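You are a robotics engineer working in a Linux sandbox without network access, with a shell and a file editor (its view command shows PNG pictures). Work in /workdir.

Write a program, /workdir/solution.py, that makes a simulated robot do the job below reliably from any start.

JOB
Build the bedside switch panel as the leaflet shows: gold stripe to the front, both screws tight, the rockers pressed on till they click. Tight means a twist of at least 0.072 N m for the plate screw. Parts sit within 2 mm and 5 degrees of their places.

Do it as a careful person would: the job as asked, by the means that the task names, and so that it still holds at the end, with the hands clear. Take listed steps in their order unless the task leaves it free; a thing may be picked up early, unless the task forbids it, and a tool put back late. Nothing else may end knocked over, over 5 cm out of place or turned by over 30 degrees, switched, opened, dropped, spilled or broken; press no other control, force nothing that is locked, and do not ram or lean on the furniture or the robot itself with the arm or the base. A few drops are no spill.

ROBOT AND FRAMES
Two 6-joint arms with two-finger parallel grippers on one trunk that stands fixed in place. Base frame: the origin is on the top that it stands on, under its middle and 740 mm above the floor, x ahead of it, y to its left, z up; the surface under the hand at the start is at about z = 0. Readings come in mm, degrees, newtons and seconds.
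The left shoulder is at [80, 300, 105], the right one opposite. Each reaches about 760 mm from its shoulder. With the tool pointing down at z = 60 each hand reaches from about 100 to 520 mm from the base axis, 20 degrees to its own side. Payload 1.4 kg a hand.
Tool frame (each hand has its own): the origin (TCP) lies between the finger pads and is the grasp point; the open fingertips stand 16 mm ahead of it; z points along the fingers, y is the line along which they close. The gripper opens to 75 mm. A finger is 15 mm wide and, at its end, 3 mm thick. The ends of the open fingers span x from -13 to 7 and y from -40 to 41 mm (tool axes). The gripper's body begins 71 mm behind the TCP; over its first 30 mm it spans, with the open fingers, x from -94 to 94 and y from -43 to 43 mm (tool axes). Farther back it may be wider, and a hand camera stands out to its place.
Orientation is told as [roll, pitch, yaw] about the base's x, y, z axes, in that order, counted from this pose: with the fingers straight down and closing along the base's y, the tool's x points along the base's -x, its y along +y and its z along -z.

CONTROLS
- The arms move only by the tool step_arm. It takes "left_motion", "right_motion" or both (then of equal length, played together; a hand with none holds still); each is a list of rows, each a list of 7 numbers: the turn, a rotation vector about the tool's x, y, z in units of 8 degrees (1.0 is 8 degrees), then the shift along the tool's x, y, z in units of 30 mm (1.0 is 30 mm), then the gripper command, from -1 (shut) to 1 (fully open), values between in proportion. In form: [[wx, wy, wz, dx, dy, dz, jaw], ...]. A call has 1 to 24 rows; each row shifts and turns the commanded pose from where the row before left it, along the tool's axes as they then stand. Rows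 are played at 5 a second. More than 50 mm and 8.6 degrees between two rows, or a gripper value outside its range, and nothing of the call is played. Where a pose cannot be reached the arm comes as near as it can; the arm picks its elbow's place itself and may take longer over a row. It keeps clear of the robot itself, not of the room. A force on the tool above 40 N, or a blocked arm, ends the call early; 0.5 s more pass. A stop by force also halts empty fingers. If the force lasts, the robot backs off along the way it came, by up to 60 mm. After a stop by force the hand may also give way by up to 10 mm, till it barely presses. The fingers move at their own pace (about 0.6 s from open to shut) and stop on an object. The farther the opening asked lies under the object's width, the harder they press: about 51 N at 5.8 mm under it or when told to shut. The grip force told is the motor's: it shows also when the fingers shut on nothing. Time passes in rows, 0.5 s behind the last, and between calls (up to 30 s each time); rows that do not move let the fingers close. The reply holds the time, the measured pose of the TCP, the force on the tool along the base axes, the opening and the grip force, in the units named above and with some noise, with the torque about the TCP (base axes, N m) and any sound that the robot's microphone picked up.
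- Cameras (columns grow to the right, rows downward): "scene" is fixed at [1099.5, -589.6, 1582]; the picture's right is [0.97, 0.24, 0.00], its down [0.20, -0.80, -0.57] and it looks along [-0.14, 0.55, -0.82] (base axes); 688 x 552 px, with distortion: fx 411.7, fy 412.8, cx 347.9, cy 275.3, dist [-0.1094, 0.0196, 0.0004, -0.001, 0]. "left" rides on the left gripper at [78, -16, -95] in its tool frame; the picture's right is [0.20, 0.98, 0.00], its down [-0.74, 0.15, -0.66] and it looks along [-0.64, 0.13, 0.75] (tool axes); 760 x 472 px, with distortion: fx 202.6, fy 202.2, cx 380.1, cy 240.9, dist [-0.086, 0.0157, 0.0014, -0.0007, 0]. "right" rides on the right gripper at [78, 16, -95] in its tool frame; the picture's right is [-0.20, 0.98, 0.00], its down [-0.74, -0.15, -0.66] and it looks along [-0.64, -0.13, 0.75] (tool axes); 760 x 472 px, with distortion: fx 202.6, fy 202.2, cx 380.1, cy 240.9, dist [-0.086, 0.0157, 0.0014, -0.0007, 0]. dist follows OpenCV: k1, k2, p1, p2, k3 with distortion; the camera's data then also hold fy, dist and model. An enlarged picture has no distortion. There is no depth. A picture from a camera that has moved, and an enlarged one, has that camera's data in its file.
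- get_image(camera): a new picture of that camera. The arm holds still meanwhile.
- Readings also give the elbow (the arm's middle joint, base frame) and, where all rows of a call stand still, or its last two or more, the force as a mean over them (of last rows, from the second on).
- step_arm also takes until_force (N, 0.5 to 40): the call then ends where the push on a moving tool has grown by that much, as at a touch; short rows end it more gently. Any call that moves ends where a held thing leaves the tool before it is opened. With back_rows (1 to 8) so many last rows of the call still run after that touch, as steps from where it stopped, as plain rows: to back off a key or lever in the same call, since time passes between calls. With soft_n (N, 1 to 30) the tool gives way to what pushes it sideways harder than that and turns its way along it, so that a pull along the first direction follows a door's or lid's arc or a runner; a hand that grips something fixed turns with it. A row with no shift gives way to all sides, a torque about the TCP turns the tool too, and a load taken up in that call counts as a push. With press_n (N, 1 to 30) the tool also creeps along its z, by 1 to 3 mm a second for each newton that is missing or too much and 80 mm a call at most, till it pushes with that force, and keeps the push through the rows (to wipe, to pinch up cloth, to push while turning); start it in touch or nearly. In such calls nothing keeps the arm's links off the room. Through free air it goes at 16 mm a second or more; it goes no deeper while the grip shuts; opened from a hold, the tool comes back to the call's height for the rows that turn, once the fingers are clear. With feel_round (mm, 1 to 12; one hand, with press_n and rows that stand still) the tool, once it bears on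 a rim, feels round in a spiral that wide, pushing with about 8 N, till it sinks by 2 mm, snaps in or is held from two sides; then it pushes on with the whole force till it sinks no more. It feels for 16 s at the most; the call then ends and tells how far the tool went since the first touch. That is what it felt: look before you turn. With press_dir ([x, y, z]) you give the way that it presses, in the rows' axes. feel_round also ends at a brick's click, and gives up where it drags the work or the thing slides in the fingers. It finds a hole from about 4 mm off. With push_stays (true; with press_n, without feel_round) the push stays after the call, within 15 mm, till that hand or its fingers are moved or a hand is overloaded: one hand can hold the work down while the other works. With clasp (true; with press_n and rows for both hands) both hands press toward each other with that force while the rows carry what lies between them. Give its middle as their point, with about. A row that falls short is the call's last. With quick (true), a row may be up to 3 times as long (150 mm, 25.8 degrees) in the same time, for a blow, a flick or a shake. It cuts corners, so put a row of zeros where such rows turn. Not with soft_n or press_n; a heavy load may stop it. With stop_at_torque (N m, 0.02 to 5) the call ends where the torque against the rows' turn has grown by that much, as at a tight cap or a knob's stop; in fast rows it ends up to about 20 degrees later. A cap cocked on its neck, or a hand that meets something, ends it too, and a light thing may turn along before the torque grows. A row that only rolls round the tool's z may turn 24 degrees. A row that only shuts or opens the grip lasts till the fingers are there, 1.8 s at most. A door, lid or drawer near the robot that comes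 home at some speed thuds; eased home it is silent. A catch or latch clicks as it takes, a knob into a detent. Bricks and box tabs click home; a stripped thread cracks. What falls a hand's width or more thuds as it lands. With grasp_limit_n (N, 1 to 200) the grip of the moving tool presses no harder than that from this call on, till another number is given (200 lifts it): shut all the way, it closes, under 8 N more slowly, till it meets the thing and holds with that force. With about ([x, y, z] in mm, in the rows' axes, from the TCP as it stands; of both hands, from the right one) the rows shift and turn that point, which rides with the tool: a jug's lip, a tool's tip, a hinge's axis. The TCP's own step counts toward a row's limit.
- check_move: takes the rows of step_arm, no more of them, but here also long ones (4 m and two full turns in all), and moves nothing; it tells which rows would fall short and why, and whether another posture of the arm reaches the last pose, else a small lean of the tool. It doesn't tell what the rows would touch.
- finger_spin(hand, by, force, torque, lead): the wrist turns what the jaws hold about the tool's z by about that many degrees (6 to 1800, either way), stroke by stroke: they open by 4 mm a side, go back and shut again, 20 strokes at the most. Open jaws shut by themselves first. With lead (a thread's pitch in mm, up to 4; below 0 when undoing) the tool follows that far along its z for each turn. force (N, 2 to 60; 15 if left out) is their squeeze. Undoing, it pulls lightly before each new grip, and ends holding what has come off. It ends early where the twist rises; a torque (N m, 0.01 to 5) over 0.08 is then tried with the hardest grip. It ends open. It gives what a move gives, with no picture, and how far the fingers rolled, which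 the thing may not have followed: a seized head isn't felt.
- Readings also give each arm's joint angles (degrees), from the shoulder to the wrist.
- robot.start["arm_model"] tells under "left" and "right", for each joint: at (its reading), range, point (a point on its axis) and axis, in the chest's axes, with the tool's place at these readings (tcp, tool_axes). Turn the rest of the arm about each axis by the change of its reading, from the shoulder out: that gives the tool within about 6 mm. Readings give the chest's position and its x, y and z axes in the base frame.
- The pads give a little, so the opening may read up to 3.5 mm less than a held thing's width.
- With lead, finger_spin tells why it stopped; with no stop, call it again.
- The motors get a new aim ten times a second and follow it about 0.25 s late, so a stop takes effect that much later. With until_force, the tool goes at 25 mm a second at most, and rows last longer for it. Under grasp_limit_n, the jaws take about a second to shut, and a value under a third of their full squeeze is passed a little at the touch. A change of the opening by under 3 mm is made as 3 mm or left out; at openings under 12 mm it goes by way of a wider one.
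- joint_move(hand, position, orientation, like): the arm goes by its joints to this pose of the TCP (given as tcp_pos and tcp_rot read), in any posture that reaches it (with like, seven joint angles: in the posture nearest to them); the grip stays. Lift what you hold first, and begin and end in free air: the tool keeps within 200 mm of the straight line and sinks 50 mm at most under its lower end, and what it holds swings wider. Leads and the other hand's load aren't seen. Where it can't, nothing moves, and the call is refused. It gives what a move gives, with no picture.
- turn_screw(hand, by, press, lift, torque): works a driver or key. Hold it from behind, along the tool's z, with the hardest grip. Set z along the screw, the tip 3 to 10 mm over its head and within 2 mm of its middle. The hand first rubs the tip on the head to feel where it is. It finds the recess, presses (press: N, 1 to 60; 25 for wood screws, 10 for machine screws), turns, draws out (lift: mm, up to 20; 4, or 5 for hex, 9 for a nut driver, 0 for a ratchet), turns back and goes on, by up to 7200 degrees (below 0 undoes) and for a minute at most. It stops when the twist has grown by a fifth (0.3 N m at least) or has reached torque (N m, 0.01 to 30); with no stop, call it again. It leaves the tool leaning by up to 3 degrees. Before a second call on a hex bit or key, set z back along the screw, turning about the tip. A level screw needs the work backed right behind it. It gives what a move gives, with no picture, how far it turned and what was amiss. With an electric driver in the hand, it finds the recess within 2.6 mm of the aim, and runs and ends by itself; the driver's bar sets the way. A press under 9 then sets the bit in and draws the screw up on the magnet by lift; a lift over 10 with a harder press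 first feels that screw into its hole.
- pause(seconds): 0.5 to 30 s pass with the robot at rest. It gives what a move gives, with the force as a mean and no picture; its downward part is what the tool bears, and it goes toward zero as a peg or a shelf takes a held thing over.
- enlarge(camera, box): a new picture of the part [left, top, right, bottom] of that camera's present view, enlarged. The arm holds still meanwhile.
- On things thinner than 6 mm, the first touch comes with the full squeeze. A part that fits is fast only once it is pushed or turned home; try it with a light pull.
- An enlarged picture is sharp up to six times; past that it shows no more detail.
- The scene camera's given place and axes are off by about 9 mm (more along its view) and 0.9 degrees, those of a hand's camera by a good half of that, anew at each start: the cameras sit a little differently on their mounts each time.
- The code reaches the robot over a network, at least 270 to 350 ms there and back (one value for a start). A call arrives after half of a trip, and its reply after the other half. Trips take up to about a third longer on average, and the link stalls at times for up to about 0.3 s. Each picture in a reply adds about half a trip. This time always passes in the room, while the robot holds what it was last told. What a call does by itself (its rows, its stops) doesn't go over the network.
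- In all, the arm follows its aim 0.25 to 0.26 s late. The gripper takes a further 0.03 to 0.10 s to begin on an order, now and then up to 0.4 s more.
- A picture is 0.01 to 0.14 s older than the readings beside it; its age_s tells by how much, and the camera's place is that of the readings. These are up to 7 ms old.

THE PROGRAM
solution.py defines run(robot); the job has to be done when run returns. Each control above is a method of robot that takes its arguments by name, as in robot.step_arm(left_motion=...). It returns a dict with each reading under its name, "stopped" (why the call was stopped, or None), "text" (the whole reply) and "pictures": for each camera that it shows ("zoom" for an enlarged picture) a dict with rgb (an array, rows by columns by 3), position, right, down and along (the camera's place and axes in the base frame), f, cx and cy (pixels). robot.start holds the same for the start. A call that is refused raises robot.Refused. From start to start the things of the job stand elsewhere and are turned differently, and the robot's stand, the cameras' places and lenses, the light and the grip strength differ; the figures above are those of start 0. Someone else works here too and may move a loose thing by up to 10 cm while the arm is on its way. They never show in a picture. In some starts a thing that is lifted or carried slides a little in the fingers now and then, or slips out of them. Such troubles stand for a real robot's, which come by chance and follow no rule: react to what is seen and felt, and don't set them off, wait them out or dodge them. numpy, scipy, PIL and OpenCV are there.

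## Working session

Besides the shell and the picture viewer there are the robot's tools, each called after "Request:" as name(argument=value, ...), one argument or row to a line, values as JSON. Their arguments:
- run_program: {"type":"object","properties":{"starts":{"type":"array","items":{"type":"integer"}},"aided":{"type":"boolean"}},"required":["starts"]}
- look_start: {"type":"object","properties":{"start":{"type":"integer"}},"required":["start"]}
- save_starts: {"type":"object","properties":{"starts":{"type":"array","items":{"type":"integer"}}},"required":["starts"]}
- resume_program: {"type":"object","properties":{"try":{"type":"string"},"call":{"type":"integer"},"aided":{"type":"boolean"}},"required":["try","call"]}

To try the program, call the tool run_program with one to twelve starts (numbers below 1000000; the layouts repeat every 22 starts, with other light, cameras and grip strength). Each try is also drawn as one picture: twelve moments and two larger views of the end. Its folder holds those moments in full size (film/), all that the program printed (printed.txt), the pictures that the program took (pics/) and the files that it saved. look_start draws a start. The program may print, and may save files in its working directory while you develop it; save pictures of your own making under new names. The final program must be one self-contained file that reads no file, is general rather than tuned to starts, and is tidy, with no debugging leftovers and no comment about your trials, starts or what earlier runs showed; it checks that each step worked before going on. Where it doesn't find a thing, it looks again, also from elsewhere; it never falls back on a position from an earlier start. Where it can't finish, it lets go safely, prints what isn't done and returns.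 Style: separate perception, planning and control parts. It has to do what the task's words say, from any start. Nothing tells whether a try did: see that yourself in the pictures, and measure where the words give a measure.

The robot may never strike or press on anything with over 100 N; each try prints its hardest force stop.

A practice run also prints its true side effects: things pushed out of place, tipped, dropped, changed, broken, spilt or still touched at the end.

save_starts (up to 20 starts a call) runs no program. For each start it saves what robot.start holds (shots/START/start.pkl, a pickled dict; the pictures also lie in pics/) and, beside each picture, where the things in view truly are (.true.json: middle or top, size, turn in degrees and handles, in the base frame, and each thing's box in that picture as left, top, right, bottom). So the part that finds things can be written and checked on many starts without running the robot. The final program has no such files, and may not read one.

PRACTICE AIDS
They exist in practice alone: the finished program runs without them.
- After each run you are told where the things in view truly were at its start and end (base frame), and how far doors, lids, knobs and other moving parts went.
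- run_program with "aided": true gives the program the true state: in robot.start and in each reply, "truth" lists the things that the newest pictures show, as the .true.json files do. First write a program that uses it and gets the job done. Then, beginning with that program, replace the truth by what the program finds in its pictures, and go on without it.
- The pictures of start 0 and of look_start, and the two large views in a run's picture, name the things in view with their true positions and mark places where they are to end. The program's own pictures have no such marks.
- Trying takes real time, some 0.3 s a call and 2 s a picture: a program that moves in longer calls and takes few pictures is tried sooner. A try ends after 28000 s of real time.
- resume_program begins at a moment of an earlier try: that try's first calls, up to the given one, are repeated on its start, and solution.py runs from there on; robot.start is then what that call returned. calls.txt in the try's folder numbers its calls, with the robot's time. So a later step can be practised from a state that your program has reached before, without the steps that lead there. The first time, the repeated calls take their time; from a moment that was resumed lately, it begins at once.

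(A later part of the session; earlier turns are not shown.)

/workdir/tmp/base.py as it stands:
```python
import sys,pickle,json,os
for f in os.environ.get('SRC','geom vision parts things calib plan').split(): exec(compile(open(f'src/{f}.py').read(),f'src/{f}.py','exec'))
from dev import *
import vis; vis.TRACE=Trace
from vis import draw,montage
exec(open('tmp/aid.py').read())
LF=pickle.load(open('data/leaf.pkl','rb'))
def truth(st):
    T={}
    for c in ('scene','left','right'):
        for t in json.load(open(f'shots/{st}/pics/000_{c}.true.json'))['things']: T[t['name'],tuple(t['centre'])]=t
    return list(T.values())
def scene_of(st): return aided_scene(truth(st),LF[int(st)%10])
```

```bash
cd /workdir && ./py tmp/a1.py 037_start91 833 1082 2>&1 | cut -c1-190 | grep -v " box \|find what" | head -70; cat runs/037_start91/printed.txt | head; grep -n "heard" runs/037_start91/calls.txt | tail
```

```text
833 choice switch rocker 270.0 0.0 [0. 0.] 0.0 None False -5
835 sight switch -0.7 1.5 0.2 -0.0 -0.0 0.4 | 0.65 143
844 held switch 1.4 0.0 -0.6 -0.0 -0.0 0.0 | 0.67 120
846 held switch 0.0 0.0 -0.3 -0.0 -0.0 0.0 | 0.64 102
846 seat switch 0.1 -0.1 1.8 0.3 -0.3 -0.2 | 0.60 823
853 held switch -0.1 0.7 -0.8 2.7 -0.1 0.2 | 0.72 106
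853 seat switch -0.1 -0.1 -0.2 0.1 -0.0 -0.1 | 0.58 712
865 step_arm stopped in row 4 (left hand): the arm was blocked; the commanded pose is now the measured one
865 press force=0 snapped=False read=(-0.4 0.5 7.3)
865 insert 0.0 -3.3 0.4 7.4 > -2.3 0.6 2.7 > 5.0 -3.3 3.8 > 4.4 -2.1 1.4 > 4.4 -2.1 1.4 > 5.0 -2.6 -1.0
868 check switch 0.7 -0.1 -3.0 0.0 0.0 0.2 | 0.37 108
888 step_arm stopped in row 4 (left hand): the arm was blocked (hand on something outside); the commanded pose is now the measured one
888 press force=0 snapped=False read=(0.2 0.2 4.6)
892 check switch 0.3 -0.4 -0.2 -0.0 0.0 0.2 | 0.25 109
897 check switch -0.6 -0.1 0.9 0.0 -0.0 -0.1 | 0.78 66
914 step_arm stopped in row 4 (left hand): the arm was blocked (hand on something outside); the commanded pose is now the measured one
914 press force=0 snapped=False read=(-0.4 0.1 5.1)
918 check switch 1.6 -0.5 0.1 -0.4 0.1 -0.3 | 0.41 132
921 sight switch -0.5 -3.6 0.2 0.0 -0.0 -0.5 | 0.49 149
930 misgrip width=0.00 wanted=22
933 sight switch -0.1 1.1 0.3 -0.0 0.0 0.1 | 0.53 148
938 misgrip width=0.00 wanted=22
941 sight switch -0.7 -0.8 0.1 -0.0 0.0 -0.2 | 0.51 149
946 misgrip width=0.00 wanted=22
960 stock sci(371,421,-85) scl(372,352,-91) swr(485,368,89) swr(470,306,-84) swr(484,263,89) swr(485,420,-90) swr(392,170,88)
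962 choice switch rocker 0.0 10.0 [0. 0.] 0.0 (0, 0) [285. 330.   0.] -5
964 sight switch 10.0 -3.5 0.0 -0.0 -0.0 -4.7 | 0.27 278
965 sight switch 10.1 -3.5 0.2 -0.0 -0.0 -4.6 | 0.27 214
977 stock sci(370,420,-88) scl(372,353,-91) swr(485,368,90) swr(470,306,-84) swr(484,263,89) swr(485,420,-90) swr(450,167,-96)
979 choice switch rocker 180.0 10.0 [0. 0.] 0.0 None False -5
981 sight switch 4.3 5.9 -0.3 0.0 0.0 -1.0 | 0.21 266
982 sight switch 15.3 -16.6 0.0 0.0 -0.0 -1.2 | 0.40 227
991 misgrip width=0.00 wanted=44
994 sight switch 3.7 10.0 0.1 0.0 0.0 -0.0 | 0.31 248
997 misgrip width=0.00 wanted=44
1000 sight switch 9.3 -4.3 -0.2 0.0 -0.0 -0.1 | 0.41 286
1005 misgrip width=0.00 wanted=44
1019 stock sci(370,421,-4) scl(372,352,-91) swr(485,368,-90) swr(470,306,-84) swr(484,263,-91) swr(485,420,-90) swr(451,166,-95)
1021 choice switch rocker 180.0 10.0 [0. 0.] 0.0 None False -5
1023 sight switch 1.7 4.8 -0.2 -0.0 0.0 -2.2 | 0.22 263
1024 sight switch -9.3 -16.6 -0.2 -0.0 0.0 -3.5 | 0.19 198
1036 stock sci(370,421,88) scl(372,352,-91) swr(485,368,90) swr(484,263,89) swr(470,306,-84) swr(485,420,-90)
1045 stock sci(371,421,92) scl(372,352,-91) swr(485,368,-90) swr(470,306,-84) swr(484,263,89) swr(485,420,-90) swr(440,166,89)
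1047 choice switch rocker 0.0 10.0 [0. 0.] 0.0 None False -5
1049 sight switch 8.3 6.2 -0.3 0.0 0.0 -5.3 | 0.23 267
1050 sight switch -11.5 -12.9 -0.0 0.0 -0.0 -5.2 | 0.30 195
1062 stock sci(371,421,-88) scl(372,353,-91) swr(485,368,89) swr(470,306,-84) swr(484,263,89) swr(486,421,-90)
1072 stock sci(371,421,92) scl(372,353,-91) swr(485,368,89) swr(471,306,-84) swr(484,263,90) swr(486,421,-90) swr(412,169,82)
1074 choice switch rocker 0.0 10.0 [0. 0.] 0.0 (0, -5) [285. 330.   0.] -5
1076 sight switch -10.8 -7.2 0.3 -0.0 -0.0 6.7 | 0.24 276
1077 sight switch -6.5 18.0 -0.2 0.0 0.0 7.7 | 0.29 200
te107 116 grid frame: the grid frame is not in the hand
gr163 sw227 sw263 sw301 sw335 sw374 te398 so433 co502 sc655 sc833 948 switch rocker: the switch rocker was not gripped
965 switch rocker: the switch rocker is not where it was
1007 switch rocker: the switch rocker was not gripped
1024 switch rocker: the switch rocker is not where it was
1050 switch rocker: the switch rocker is not where it was
1077 switch rocker: the switch rocker is not where it was
Stopped: the switch rocker could not be fitted.
Not done: switch rocker 5, switch rocker 4, switch rocker 3, switch rocker 2, switch rocker 1.
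```

```bash
cd /workdir && cat tmp/a2.py tmp/y4.py; grep -n "def rocker_shape" -B1 -A10 src/parts.py;  grep -n "def switch_shape" -B1 -A10 src/parts.py
```

```text
import sys,os
os.environ['SRC']='geom vision parts things calib plan plan2 plan3'
exec(open('tmp/base.py').read())

def overlay(run,ns,cols=3,w=500,out='tmp/m1.png'):
    L=load(run if '/' in run else 'runs/'+run);P={x[0]:x for x in L if x[3].get('pictures')};ims=[]
    for n in ns:
        p=Picture(pic(list(P[n][3]['pictures'].values())[0]));items=[]
        for m,name,kw,r,_ in L:
            if m==n and name.startswith('note:') and 'camera' in kw:
                p.pose=kw['camera'];p.hidden_by=[(hand_shape(max(kw['width'],0)),kw['tool'])]
                k=KINDS.get(kw.get('kind'))
                if name in('note:sight','note:held','note:check'): items.append((k.shape,kw['fit']))
                elif name=='note:seat':
                    s=Shape().add(BOX.shape)
                    for nm,T in kw['inside']: s.add(KINDS[nm].shape,T)
                    items.append((s,kw['fit']@inv(kw['seat']),[(k.shape,kw['tool']@kw['held'])] if kw.get('held') is not None else []))
                hand=(hand_shape(max(kw['width'],0)),kw['camera']@inv(kw['lens']) if 'lens' in kw else kw['tool'])
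        im=draw(p,items,gamma=0.55);cv2.putText(im,str(n),(5,18),0,0.6,(0,255,255),2);ims.append(im)
    cv2.imwrite(out,montage(ims,cols,w))
if __name__=='__main__': overlay(sys.argv[1],[int(a) for a in sys.argv[4:]],int(sys.argv[2]),int(sys.argv[3]))
import sys,os,glob,collections
os.environ['SRC']='geom vision parts things calib plan plan2 plan3'
exec(open('tmp/base.py').read())
for n,name,kw,r,w in load('runs/'+sys.argv[1]):
    if int(sys.argv[2])<=n<=int(sys.argv[3]):
        if 'left_tcp_pos' in r:
            s=sys.argv[4];m=kw.get(s+'_motion',[])
            print(n,name,len(m),round(r['time_s'],1),r[s+'_tcp_pos'],r[s+'_tcp_rot'],r[s+'_width'],r[s+'_wrist_force'],r[s+'_joint angles'])
        elif name=='note:held': print('   held',twist(inv(kw['tool'])@kw['guess']).round(1),(inv(kw['tool'])@kw['fit'])[:3,3].round(1),(inv(kw['tool'])@kw['guess'])[:3,3].round(1))
84-
85:def rocker_shape():
86-    s = Shape().block((-11, 11), (-22, 22), (0, 11), fillet=1, foot=1)
87-    for k in (-1, 1):
88-        s.line((-10, k * 22, 5), (10, k * 22, 5), k * Y).line((k * 11, -21, 5), (k * 11, 21, 5), k * X)
89-    return s
90-
91-
92-def screw_end_shape(length=5):
93-    return Shape().rod(0, 0, (1, length), 2.48).circle((0, 0, 0), 2.48, -Z, 1, 0.5, weight=1.5)
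94-
95-
68-
69:def switch_shape():
70-    return module_shape(12.2).block((-5, 5), (-7.5, 7.5), (MODULE_TOP, 30.5), fillet=0.8, foot=1)
71-
72-
73-def jack_shape():
74-    s, mouth = module_shape(12.2), [(-6, 4.85), (6, 4.85), (6, -4.05), (3, -4.05), (3, -6.4), (-3, -6.4), (-3, -4.05), (-6, -4.05)]
75-    for a, b in zip(mouth, mouth[1:] + mouth[:1]):
76-        s.line((*a, MODULE_TOP + 0.1), (*b, MODULE_TOP + 0.1), Z)
77-    return s
78-
79-
```

```bash
cd /workdir && ./py tmp/a2.py 037_start91 4 400 835 844 846 853 868 892 897 918 921 933 964 982; ./py tmp/y4.py 037_start91 846 868 left | cut -c1-170
```

```text
   held [ -3.2   0.5  21.1 127.2 127.2   0.1] [-3.2  0.5 21.4] [-3.2  0.5 21.1]
847 step_arm 3 2008.4 [478.6, 79.6, 107.3] [-12.3, 7.0, 83.2] 21.3 [0.3, -0.4, 2.4] [21.4, 29.6, 0.0, 74.1, 62.7, 86.4, 105.7]
848 step_arm 4 2010.0 [476.9, 79.8, 96.3] [-12.0, 7.1, 83.0] 21.3 [4.3, -0.9, 0.5] [21.4, 29.5, 0.0, 76.6, 60.5, 86.2, 105.6]
849 step_arm 4 2011.7 [477.3, 79.7, 109.7] [-12.2, 7.2, 82.9] 21.3 [-0.4, 0.7, -0.9] [21.4, 29.4, 0.0, 73.8, 63.2, 86.2, 105.5]
850 step_arm 4 2013.3 [477.7, 79.4, 99.2] [-11.9, 6.9, 83.1] 21.3 [-0.9, 0.2, 1.0] [21.4, 29.8, 0.0, 75.4, 61.5, 86.4, 105.7]
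851 step_arm 4 2014.9 [480.0, 81.1, 108.1] [-12.3, 7.2, 83.5] 21.3 [0.4, -0.3, -1.9] [21.1, 29.5, 0.0, 74.0, 62.7, 86.3, 105.8]
852 step_arm 4 2016.5 [476.6, 77.5, 97.4] [-12.0, 7.3, 83.2] 21.3 [3.6, -0.7, 0.3] [21.6, 29.4, 0.0, 76.5, 60.5, 86.1, 106.0]
   held [ -3.2   0.5  21.4 127.3 127.2   0.1] [-4.   0.8 22.1] [-3.2  0.5 21.4]
854 step_arm 5 2019.4 [476.9, 80.7, 92.8] [-12.4, 9.4, 82.4] 21.3 [3.8, -1.8, 1.4] [20.4, 28.8, 0.0, 79.1, 57.8, 83.7, 104.6]
855 step_arm 3 2020.8 [476.5, 80.4, 91.3] [-12.2, 9.3, 82.3] 21.3 [-1.3, 0.0, 2.2] [20.5, 28.9, 0.0, 79.4, 57.6, 83.8, 104.6]
856 step_arm 6 2022.8 [482.3, 75.8, 92.2] [-13.9, 10.0, 81.9] 21.3 [-0.7, -0.7, 5.2] [20.6, 29.1, 0.0, 79.4, 55.7, 83.5, 104.6]
857 step_arm 20 2027.7 [484.7, 72.8, 87.7] [-5.7, 5.2, 84.3] 21.3 [-4.4, 1.5, 1.0] [22.0, 38.8, 0.0, 62.4, 71.8, 86.7, 106.8]
858 step_arm 4 2029.3 [485.6, 73.0, 85.9] [-5.6, 5.1, 84.4] 21.3 [1.4, 0.0, 10.4] [21.9, 39.1, 0.0, 62.2, 71.8, 86.7, 106.8]
859 step_arm 4 2030.9 [485.6, 74.0, 84.5] [-5.4, 5.0, 84.5] 21.3 [-0.9, 0.2, 14.4] [21.8, 39.2, 0.0, 62.3, 71.8, 86.8, 106.7]
860 step_arm 4 2032.6 [485.4, 74.6, 83.3] [-5.3, 4.9, 84.5] 21.3 [1.3, -0.7, 20.2] [21.8, 39.4, 0.0, 62.4, 71.8, 86.8, 106.7]
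861 step_arm 4 2034.2 [484.6, 74.9, 81.7] [-5.0, 4.8, 84.5] 21.3 [-0.6, -0.6, 20.8] [21.8, 39.5, 0.0, 62.6, 71.8, 86.8, 106.7]
862 step_arm 4 2035.8 [483.6, 74.4, 79.9] [-4.7, 4.7, 84.5] 21.3 [-0.5, -0.8, 23.7] [21.9, 39.6, 0.0, 62.7, 71.8, 86.9, 106.7]
863 step_arm 4 2037.5 [483.6, 74.6, 76.3] [-4.3, 4.5, 84.5] 21.3 [0.1, -1.1, 25.3] [21.9, 40.0, 0.0, 62.8, 71.8, 86.9, 106.7]
864 step_arm 4 2039.2 [483.3, 74.4, 72.8] [-4.0, 4.4, 84.5] 21.3 [0.3, -0.9, 28.7] [21.9, 40.4, 0.0, 62.8, 71.7, 86.9, 106.7]
865 step_arm 4 2040.8 [485.7, 73.1, 86.2] [-5.7, 5.0, 84.4] 21.3 [-0.4, 0.5, 7.3] [22.0, 39.1, 0.0, 62.2, 71.8, 86.8, 106.8]
866 step_arm 2 2042.0 [485.8, 72.2, 86.0] [-5.7, 5.3, 84.4] 30.3 [-1.2, 0.8, 0.9] [22.0, 39.2, 0.0, 62.2, 71.6, 86.6, 106.8]
867 step_arm 6 2044.0 [483.3, 73.2, 98.6] [-4.0, 4.8, 84.5] 30.3 [-4.5, 2.0, -1.5] [22.0, 40.9, 0.0, 56.1, 77.7, 86.6, 106.8]
```

View /workdir/tmp/m1.png

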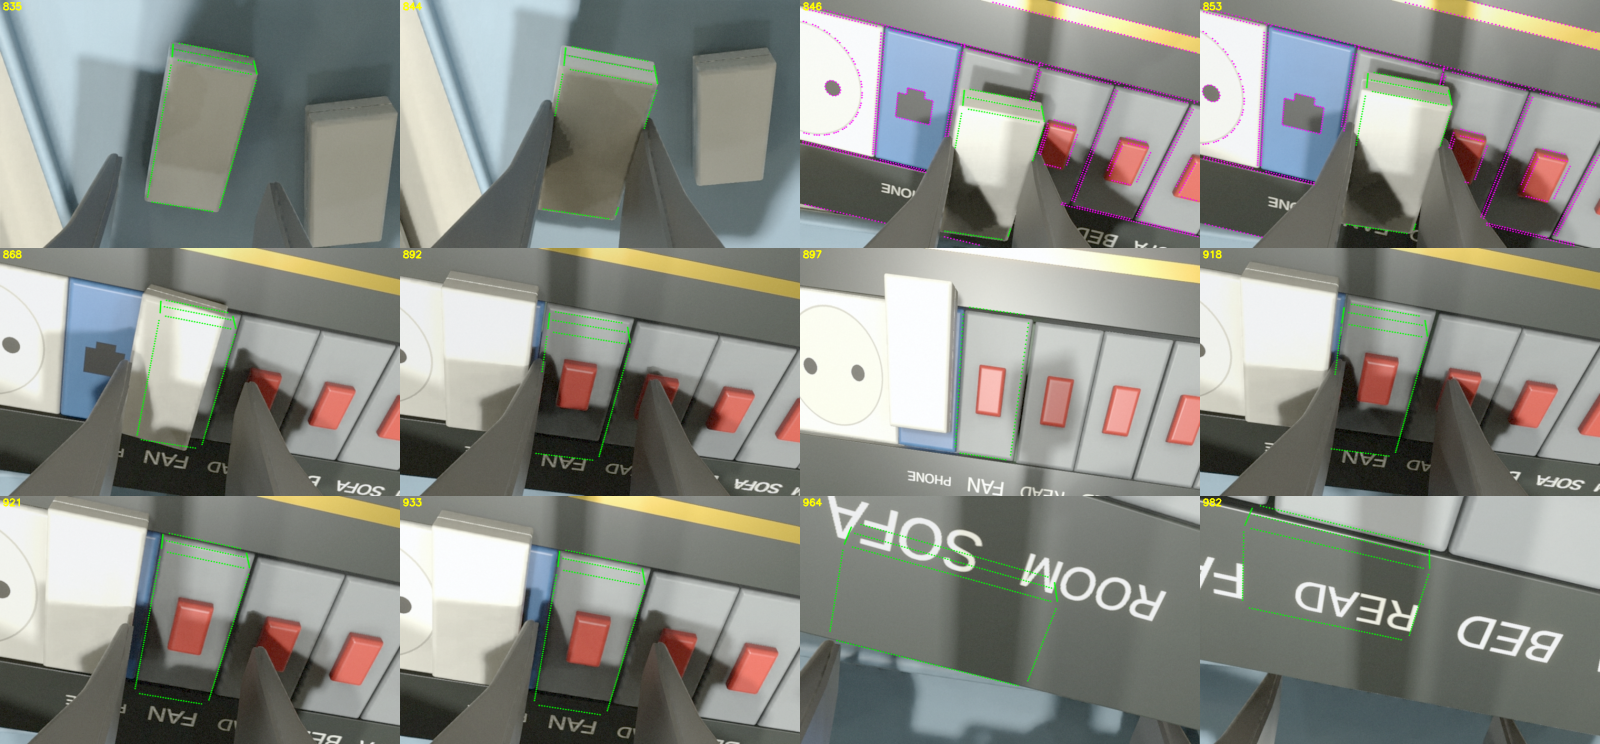

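```bash
cd /workdir && ./py tmp/a1.py 037_start99 1100 1384 2>&1 | cut -c1-170 | grep -v " box \|find what" | head -60; ./py tmp/y4.py 037_start99 1113 1136 left | cut -c1-170
```

```text
1100 choice switch rocker 270.0 0.0 [0. 0.] 0.0 None False -5
1102 sight switch -1.7 1.2 -0.3 0.0 0.0 -0.5 | 0.63 145
1113 held switch 1.8 0.8 0.1 -0.0 -0.0 0.0 | 0.67 116
1115 held switch -0.0 0.0 0.0 -0.0 -0.0 0.0 | 0.61 95
1115 seat switch 1.7 0.9 0.7 0.1 -0.0 -0.7 | 0.60 882
1124 held switch -0.0 0.0 0.0 -0.0 -0.0 0.0 | 0.63 108
1124 seat switch -0.5 -0.3 1.2 -0.2 0.1 -0.1 | 0.60 717
1136 step_arm stopped in row 4 (left hand): the arm was blocked; the commanded pose is now the measured one
1136 press force=0 snapped=False read=(0.0 0.6 5.5)
1136 insert 0.0 4.6 -0.5 9.5 > -6.5 4.2 1.2 > -5.8 4.7 0.7 > -6.1 4.1 1.3 > -6.1 4.1 1.3 > -5.5 4.9 0.2
1139 check switch 0.1 0.3 8.3 -0.2 -0.1 -0.3 | 0.38 152
1155 step_arm stopped in row 4 (left hand): the arm was blocked (hand on something outside); the commanded pose is now the measured one
1155 press force=0 snapped=False read=(0.0 0.4 4.4)
1159 check switch -0.3 -0.4 6.5 0.2 0.1 0.0 | 0.26 140
1164 check switch 0.5 0.5 0.3 -0.0 0.0 -0.1 | 0.51 91
1183 step_arm stopped in row 4 (left hand): the arm was blocked (hand on something outside); the commanded pose is now the measured one
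1183 press force=0 snapped=False read=(0.0 0.2 3.7)
1187 check switch 1.1 0.1 -0.7 -0.0 0.2 -0.4 | 0.33 168
1192 check switch -0.3 0.3 0.1 0.0 0.0 -0.3 | 0.52 90
1194 sight switch -0.9 -3.6 0.1 0.0 0.0 4.3 | 0.29 150
1195 sight switch -0.5 -4.1 -0.1 0.0 -0.0 7.1 | 0.29 125
1207 stock sci(375,421,88) scl(376,350,90) swr(489,262,90) swr(489,314,90) swr(489,367,-90) swr(489,420,-89) swr(376,165,91)
1218 push before=(475.1 99.9 0.0 3.5) after=(474.8 110.7 0.0 -0.6) side=right length=15.00 give=-2 felt=9.02 friction=6.44
1224 choice switch rocker 0.0 10.0 [0. 0.] 0.0 None False -5
1226 sight switch -1.3 0.1 1.3 0.1 -0.0 -0.2 | 0.61 248
1233 held switch -0.6 0.9 -0.1 0.0 0.0 -0.0 | 0.72 264
1235 held switch 0.0 -0.0 0.0 0.0 -0.0 -0.0 | 0.74 201
1235 seat switch 0.4 0.4 0.7 0.1 -0.2 0.1 | 0.57 844
1244 held switch 0.0 0.0 0.0 0.0 -0.0 -0.0 | 0.70 227
1244 seat switch -0.1 -0.6 -0.6 -0.0 -0.1 0.0 | 0.56 668
1250 insert 0.0 -3.0 1.3 15.7 > -2.1 2.1 16.5 > 6.1 -3.9 18.8 > 5.8 -5.2 15.4 > 5.7 -5.2 15.5
1259 held switch 0.8 -0.2 -2.7 0.0 0.0 -0.0 | 0.67 214
1259 seat switch 0.5 1.0 -0.5 0.0 -0.0 0.1 | 0.58 751
1265 insert 0.0 -1.9 0.2 15.6 > -1.3 0.6 16.6 > 7.8 -6.4 19.3 > 7.5 -5.3 14.8 > 9.2 -5.8 18.6
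1274 held switch 0.0 -0.0 0.0 0.0 0.0 -0.0 | 0.69 243
1274 seat switch 0.9 0.4 1.0 0.1 -0.2 0.1 | 0.50 496
1280 insert 0.0 -3.1 -4.4 13.9 > -2.5 -4.0 13.6 > 1.9 4.3 9.9 > 1.4 3.8 9.3 > 1.5 4.6 10.0
1283 held switch 0.0 -0.0 0.0 0.0 0.0 -0.0 | 0.64 260
1283 seat switch -1.1 -0.6 -0.7 0.0 -0.0 -0.1 | 0.48 379
1289 insert 0.0 -0.9 0.5 9.3 > 1.0 0.1 10.1 > 6.7 11.0 10.3 > 6.2 10.8 10.4 > 7.4 10.3 11.8
1298 held switch -0.3 0.1 0.3 0.0 0.0 -0.0 | 0.71 230
1298 seat switch 0.4 0.0 0.5 0.0 -0.0 -0.0 | 0.61 645
1304 insert 0.0 -2.7 2.2 12.0 > 3.9 -0.0 12.5 > 12.7 -7.3 13.2 > 11.5 -6.4 10.1 > 12.4 -6.6 11.0
1311 held switch -0.0 0.0 -0.0 0.0 -0.0 -0.0 | 0.67 232
1311 seat switch 0.1 0.3 -0.2 -0.0 -0.0 0.0 | 0.61 633
1317 insert 0.0 -2.2 1.5 11.3 > 1.8 0.9 12.0 > 13.5 -6.4 12.3 > 10.5 -7.2 4.2 > 12.9 -8.4 6.6
1320 held switch 0.0 -0.0 0.0 0.0 0.0 -0.0 | 0.65 262
1320 seat switch 1.0 -0.3 -1.1 -0.0 -0.1 0.1 | 0.49 394
1326 insert 0.0 -2.1 -0.4 9.4 > 0.2 -0.2 7.8 > 1.6 3.4 7.2 > 1.0 2.9 4.6 > 1.1 3.1 5.1
1331 held switch 0.0 -0.0 0.0 0.0 0.0 -0.0 | 0.65 259
1331 seat switch 0.2 0.1 -0.6 -0.0 -0.1 -0.2 | 0.52 391
1337 insert 0.0 -1.6 -1.0 9.3 > -1.5 0.7 5.8 > -1.6 0.9 5.5 > -2.2 0.5 5.0 > -1.7 1.1 5.5
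1352 stock sci(375,421,88) scl(376,351,90) swr(488,263,-90) swr(489,315,-90) swr(489,367,-90) swr(489,420,-90) swr(302,91,2)
1354 choice switch rocker 90.0 0.0 [0. 0.] 0.0 None False -5
1356 sight switch -3.0 1.7 0.2 0.0 -0.0 0.2 | 0.62 146
1365 held switch 2.2 1.1 -0.4 0.0 0.0 0.0 | 0.66 116
1367 held switch 0.0 0.0 0.0 0.0 0.0 0.0 | 0.62 104
1367 seat switch 1.1 0.4 0.9 0.1 -0.2 -0.1 | 0.58 860
1374 held switch 0.2 -0.1 0.3 0.0 0.0 0.0 | 0.67 108
1374 seat switch 0.2 -0.3 -0.2 0.1 -0.1 -0.2 | 0.60 748
   held [ -1.5  -0.   20.4 127.1 127.1   0.5] [-3.3  0.8 20.3] [-1.5 -0.  20.4]
1114 step_arm 21 2436.7 [479.6, 103.2, 94.8] [-6.7, 5.4, 93.0] 21.6 [0.7, 0.2, 1.6] [19.2, 31.4, 0.0, 72.9, 67.4, 87.6, 112.7]
   held [ -3.3   0.8  20.3 127.1 127.1   0.5] [-3.3  0.8 20.3] [-3.3  0.8 20.3]
1116 step_arm 3 2439.3 [480.8, 105.1, 92.3] [-6.6, 5.3, 92.5] 21.6 [-2.9, 0.8, -1.2] [18.9, 31.9, 0.0, 72.5, 67.5, 87.5, 111.9]
1117 step_arm 4 2441.0 [488.6, 99.2, 91.3] [-8.5, 6.0, 91.7] 21.6 [-0.4, -0.3, 0.6] [19.2, 32.2, 0.0, 72.7, 65.0, 87.5, 111.6]
1118 step_arm 4 2442.6 [482.7, 104.2, 92.8] [-6.8, 5.3, 92.1] 21.6 [-5.1, 2.3, -1.5] [18.9, 32.3, 0.0, 71.9, 67.5, 87.5, 111.5]
1119 step_arm 5 2444.4 [475.2, 103.6, 75.7] [-5.9, 5.2, 92.1] 21.6 [1.6, 0.9, 8.4] [19.3, 31.7, 0.0, 76.6, 64.4, 87.4, 111.8]
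1120 step_arm 5 2446.3 [480.5, 101.7, 93.2] [-6.8, 5.6, 92.2] 21.6 [-2.7, 2.3, -2.3] [19.2, 31.8, 0.0, 72.6, 67.3, 87.3, 111.9]
1121 step_arm 5 2448.1 [487.9, 100.7, 83.3] [-7.4, 5.3, 92.2] 21.6 [-2.6, 0.9, -0.2] [19.3, 33.2, 0.0, 72.7, 65.3, 87.9, 112.0]
1122 step_arm 4 2449.8 [481.1, 101.8, 82.5] [-6.0, 4.9, 92.0] 21.6 [-1.0, 1.2, -0.6] [19.3, 33.1, 0.0, 72.7, 66.8, 87.6, 111.7]
1123 step_arm 3 2451.3 [488.7, 98.4, 83.8] [-7.7, 5.7, 92.3] 21.6 [0.0, 0.0, 0.6] [19.4, 33.2, 0.0, 72.7, 64.9, 87.6, 112.3]
   held [ -3.3   0.8  20.3 127.1 127.1   0.5] [-3.3  0.8 20.3] [-3.3  0.8 20.3]
1125 step_arm 4 2454.1 [479.6, 103.6, 77.0] [-6.3, 5.4, 92.2] 21.6 [4.6, -1.3, 1.2] [19.1, 32.2, 0.0, 75.6, 64.4, 87.3, 111.7]
1126 step_arm 3 2455.5 [479.3, 103.9, 75.9] [-6.5, 5.3, 92.1] 21.6 [3.1, -1.0, 4.5] [19.1, 31.9, 0.0, 76.3, 63.8, 87.5, 111.7]
1127 step_arm 6 2457.6 [479.5, 103.5, 75.0] [-7.3, 5.5, 92.0] 21.6 [1.6, -1.2, 8.2] [19.2, 31.2, 0.0, 77.7, 62.3, 87.6, 111.7]
1128 step_arm 19 2462.3 [481.4, 101.0, 76.3] [1.4, 0.2, 92.5] 21.6 [-4.8, 2.8, 2.2] [20.0, 43.2, 0.0, 56.3, 81.8, 89.2, 112.5]
1129 step_arm 4 2463.9 [480.2, 102.3, 75.1] [1.0, 0.3, 92.5] 21.6 [-1.7, 0.6, 10.4] [19.9, 42.2, 0.0, 58.2, 80.4, 89.3, 112.5]
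1130 step_arm 4 2465.6 [480.0, 102.9, 74.3] [0.3, 0.5, 92.6] 21.6 [2.5, -1.1, 16.7] [19.9, 41.0, 0.0, 60.6, 78.5, 89.4, 112.5]
1131 step_arm 4 2467.3 [478.0, 103.4, 72.0] [-0.1, 0.6, 92.5] 21.6 [1.6, -0.8, 20.3] [19.9, 40.0, 0.0, 62.8, 76.9, 89.5, 112.4]
1132 step_arm 4 2468.9 [477.3, 103.4, 71.2] [-0.6, 0.8, 92.5] 21.6 [1.0, -0.7, 22.5] [20.0, 39.1, 0.0, 64.4, 75.6, 89.5, 112.5]
1133 step_arm 4 2470.5 [477.0, 104.0, 70.4] [-1.2, 1.0, 92.5] 21.6 [0.8, -0.3, 26.0] [19.9, 38.3, 0.0, 66.0, 74.2, 89.5, 112.5]
1134 step_arm 4 2472.2 [476.8, 105.3, 65.6] [-1.6, 1.1, 92.6] 21.6 [0.5, -0.8, 26.5] [19.8, 37.7, 0.0, 68.1, 72.3, 89.6, 112.4]
1135 step_arm 4 2473.8 [476.8, 105.8, 64.7] [-2.2, 1.3, 92.6] 21.6 [-1.0, -0.6, 31.6] [19.8, 36.9, 0.0, 69.6, 71.0, 89.6, 112.4]
1136 step_arm 4 2475.5 [480.7, 103.1, 75.2] [-4.5, 2.6, 92.5] 21.6 [0.0, 0.6, 5.5] [19.8, 35.2, 0.0, 70.4, 69.2, 89.3, 112.5]
```

```bash
cd /workdir && grep -l lags.pkl tmp/*.py
```

```text
(no output)
```

```bash
cd /workdir && sed -n 60,179p src/geom.py; sed -n 1,75p src/calib.py
```

```text
def level_pose(T, z):
    """T laid flat at this height."""
    return flat_pose(*T[:2, 3], z, yaw_of(T))


def inv(T):
    return pose(-T[:3, :3].T @ T[:3, 3], T[:3, :3].T)


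def apply(T, points):
    return np.asarray(points, float) @ T[:3, :3].T + T[:3, 3]


def shifted(T, d):
    return pose(T[:3, 3] + d, T[:3, :3])


def yaw_of(T):
    return np.degrees(np.arctan2(T[1, 0] - T[0, 1], T[0, 0] + T[1, 1]))


def wrap(degrees, period=360.0):
    return (degrees + period / 2) % period - period / 2


def twist(T):
    """Shift and rotation vector of a pose, as six numbers."""
    return np.r_[T[:3, 3], rotvec(T)]


def from_twist(v):
    return pose(v[:3], from_rotvec(v[3:]))


def blend(A, B, t):
    """The pose at fraction t of the straight way from A to B."""
    turn = rotvec(A[:3, :3].T @ B[:3, :3])
    return pose(A[:3, 3] + t * (B[:3, 3] - A[:3, 3]), A[:3, :3] @ from_rotvec(t * turn))


def spread(a, b, step):
    count = int(np.ceil(np.linalg.norm(np.subtract(b, a)) / step)) + 1
    return np.linspace(a, b, max(count, 2))


def reading_pose(position, angles):
    return pose(position, rot("z", angles[2]) @ rot("y", angles[1]) @ rot("x", angles[0]) @ DOWN)


def reading_angles(T):
    return Rotation.from_matrix(T[:3, :3] @ DOWN).as_euler("xyz", degrees=True)


class Kinematics:
    """One arm: base turn, shoulder, elbow, wrist pitch, wrist swing and tool roll."""

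    LOW = np.array([-148.0, -88.0, 2.0, -88.0, 2.0, -118.0])
    HIGH = np.array([173.0, 118.0, 175.0, 88.0, 178.0, 118.0])
    MASSES = np.array([0.0, 1.5, 1.0, 0.35, 0.0, 0.7])
    SHOULDER = (20.0, 105.0)
    UPPER, FORE, WRIST, HAND, OFFSET = 264.0, (245.0, 60.0), 74.0, 166.3, 44.0

    def __init__(self, side):
        self.sign = 1.0 if side == "left" else -1.0
        self.base = np.array([60.0, 300.0 * self.sign, 0.0])

    def frames(self, q):
        """Point and axis of each joint, and the tool's pose."""
        s = self.sign
        R1 = rot("z", -s * q[0])
        R2 = R1 @ rot("y", q[1])
        R3 = R2 @ rot("y", q[2] - 90)
        R4 = R3 @ rot("y", q[3] - 90)
        R5 = R4 @ rot("x", s * (q[4] - 90))
        R6 = R5 @ rot("z", s * q[5])
        p2 = self.base + R1 @ [self.SHOULDER[0], 0, self.SHOULDER[1]]
        p3 = p2 + R2[:, 2] * self.UPPER
        p4 = p3 + R3 @ [self.FORE[0], 0, self.FORE[1]]
        p5 = p4 - R4[:, 2] * self.WRIST
        tcp = p5 + R6 @ [-self.OFFSET, 0, -self.HAND]
        points = np.array([self.base, p2, p3, p4, p5, p5])
        axes = np.array([-s * R1[:, 2], R1[:, 1], R1[:, 1], R1[:, 1], s * R4[:, 0], s * R5[:, 2]])
        return points, axes, pose(tcp, R6 @ DOWN)

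    def forward(self, q):
        return self.frames(q)[2]

    def gravity(self, q):
        """Rough torque of the links' weight on each joint, in N m."""
        points, axes, tool = self.frames(q)
        centres = np.array([points[1], (points[1] + 2 * points[2]) / 3, (points[2] + 2 * points[3]) / 3,
                            points[4], points[4], apply(tool, (-38, 0, -100))])
        pulls = np.cumsum((self.MASSES[:, None] * centres)[::-1], 0)[::-1] - np.cumsum(self.MASSES[::-1])[::-1, None] * points
        return dot(np.cross(pulls, (0, 0, -0.00981)), axes)

    def inverse(self, T):
        """Joint angles (elbow up) and the reach left over in mm, negative when out of reach."""
        s = self.sign
        x, z = T[:3, 0], T[:3, 2]
        p5 = T[:3, 3] - self.OFFSET * x - self.HAND * z - self.base
        heading = np.arctan2(p5[1], p5[0])
        out = np.array([np.cos(heading), np.sin(heading), 0.0])
        side = np.array([-out[1], out[0], 0.0])
        lean = np.arctan2(z @ out, -z[2])
        swing = np.arcsin(np.clip(z @ side, -1, 1))
        axis5 = np.cos(lean) * out + [0, 0, np.sin(lean)]
        roll = np.arctan2(np.cross(axis5, -x) @ -z, axis5 @ -x)
        r = p5 @ out - self.WRIST * np.sin(lean) - self.SHOULDER[0]
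        h = p5[2] + self.WRIST * np.cos(lean) - self.SHOULDER[1]
        fore, span = np.hypot(*self.FORE), np.hypot(r, h)
        bend = np.arccos(np.clip((span ** 2 - self.UPPER ** 2 - fore ** 2) / (2 * self.UPPER * fore), -1, 1))
        q2 = np.arctan2(r, h) - np.arctan2(fore * np.sin(bend), self.UPPER + fore * np.cos(bend))
        q3 = bend + np.arctan2(self.FORE[1], self.FORE[0])
        q = np.degrees([-s * heading, q2, q3, np.pi - lean - q2 - q3, np.pi / 2 + s * swing, s * roll])
        return q, self.UPPER + fore - span

    def margin(self, T):
        """Room left at this pose, in degrees, to the nearest joint limit or the stretched elbow."""
        q, spare = self.inverse(T)
        return min((q - self.LOW).min(), (self.HIGH - q).min(), (spare - 8.0) * 0.7)


# ======================================================================================
# Perception: calibrating an arm, and fitting things near where they are expected
# ======================================================================================


class Calibration:
    """What one arm's readings leave out: joint offsets, give and play, the seat of the base and of the camera."""

    # Rows: offsets (deg), give (deg per N m), play with the motor's push, play with gravity, base, camera.
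    MEAN = np.array([[0, 0, 0, 0, 0, 0], [0, 0.05, 0.04, 0.35, 0.3, 0.02], [-0.18, -0.06, -0.01, -0.03, -0.07, -0.07],
                     [0, 0, 0, 0.15, 0.12, 0.08], [0, 0, -1, 0, -0.8, 0], [0, 0, 0, 0, 0, 0]], float)
    SPREAD = np.array([[0.5, 0.6, 0.6, 3.0, 1.5, 2.0], [0.01, 0.02, 0.03, 0.12, 0.15, 0.1], [0.03] * 6,
                       [0.01, 0.01, 0.01, 0.15, 0.06, 0.05], [12, 5, 4, 0.2, 0.35, 0.05], [4, 4, 4, 0.6, 0.6, 0.6]])
    JITTER = np.array([0.07, 0.03, 0.03, 0.07, 0.05, 0.05])

    def __init__(self, kinematics, mount):
        self.kinematics, self.mount = kinematics, mount
        self.values = self.MEAN.copy()
        self.covariance = np.diag(self.SPREAD.ravel() ** 2)

    def terms(self, q, lag):
        load = self.kinematics.gravity(q)
        return np.array([np.ones(6), load, np.tanh(lag / 0.2), np.tanh(load / 0.05)])

    def error(self, q, lag):
        """True joint angles less the read ones; lag is how far the command leads each joint."""
        return (self.terms(q, lag) * self.values[:4]).sum(0)

    @property
    def seat(self):
        foot = pose(self.kinematics.base)
        return foot @ from_twist(self.values[4]) @ inv(foot)

    @property
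    def lens(self):
        """The camera's pose in the tool's frame."""
        return self.mount @ from_twist(self.values[5])

    def tool(self, q, lag=np.zeros(6)):
        return self.seat @ self.kinematics.forward(q + self.error(q, lag))

    def joints(self, T):
        """The joint readings that put the tool truly at T."""
        q = self.kinematics.inverse(inv(self.seat) @ T)[0]
        return q - self.error(q - self.values[0], np.zeros(6))

    def slopes(self, q, lag, point):
        """How a point that rides with the camera moves and turns with each of the 36 values."""
        terms, seat = self.terms(q, lag), self.seat
        pivots, axes, tool = self.kinematics.frames(q + (terms * self.values[:4]).sum(0))
        camera = seat @ tool @ self.lens
        joints = turning(apply(seat, pivots), axes @ seat[:3, :3].T, point)
        return np.hstack([joints * t for t in terms] + [moving(pose(self.kinematics.base), point), moving(camera, point)])

    def doubt(self, q, lag, point):
        """Covariance of the pose of a thing at this point, as the camera would see it."""
        J = self.slopes(q, lag, point)
        return J @ self.covariance @ J.T + (J[:, :6] * self.JITTER ** 2) @ J[:, :6].T


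def turning(pivots, axes, point):
    """Shift and turn (6 x n) at a point for one degree about each axis."""
    return np.hstack([np.cross(axes, point - pivots) * np.pi / 180, axes]).T


def moving(T, point):
    """Shift and turn (6 x 6) at a point for a millimetre along, and a degree about, each axis of T."""
    return np.hstack([np.vstack([T[:3, :3], np.zeros((3, 3))]), turning(T[:3, 3], T[:3, :3].T, point)])


class Survey:
    """Adjusts an arm's calibration, and the places of the things it has seen, to all of its sightings."""
```

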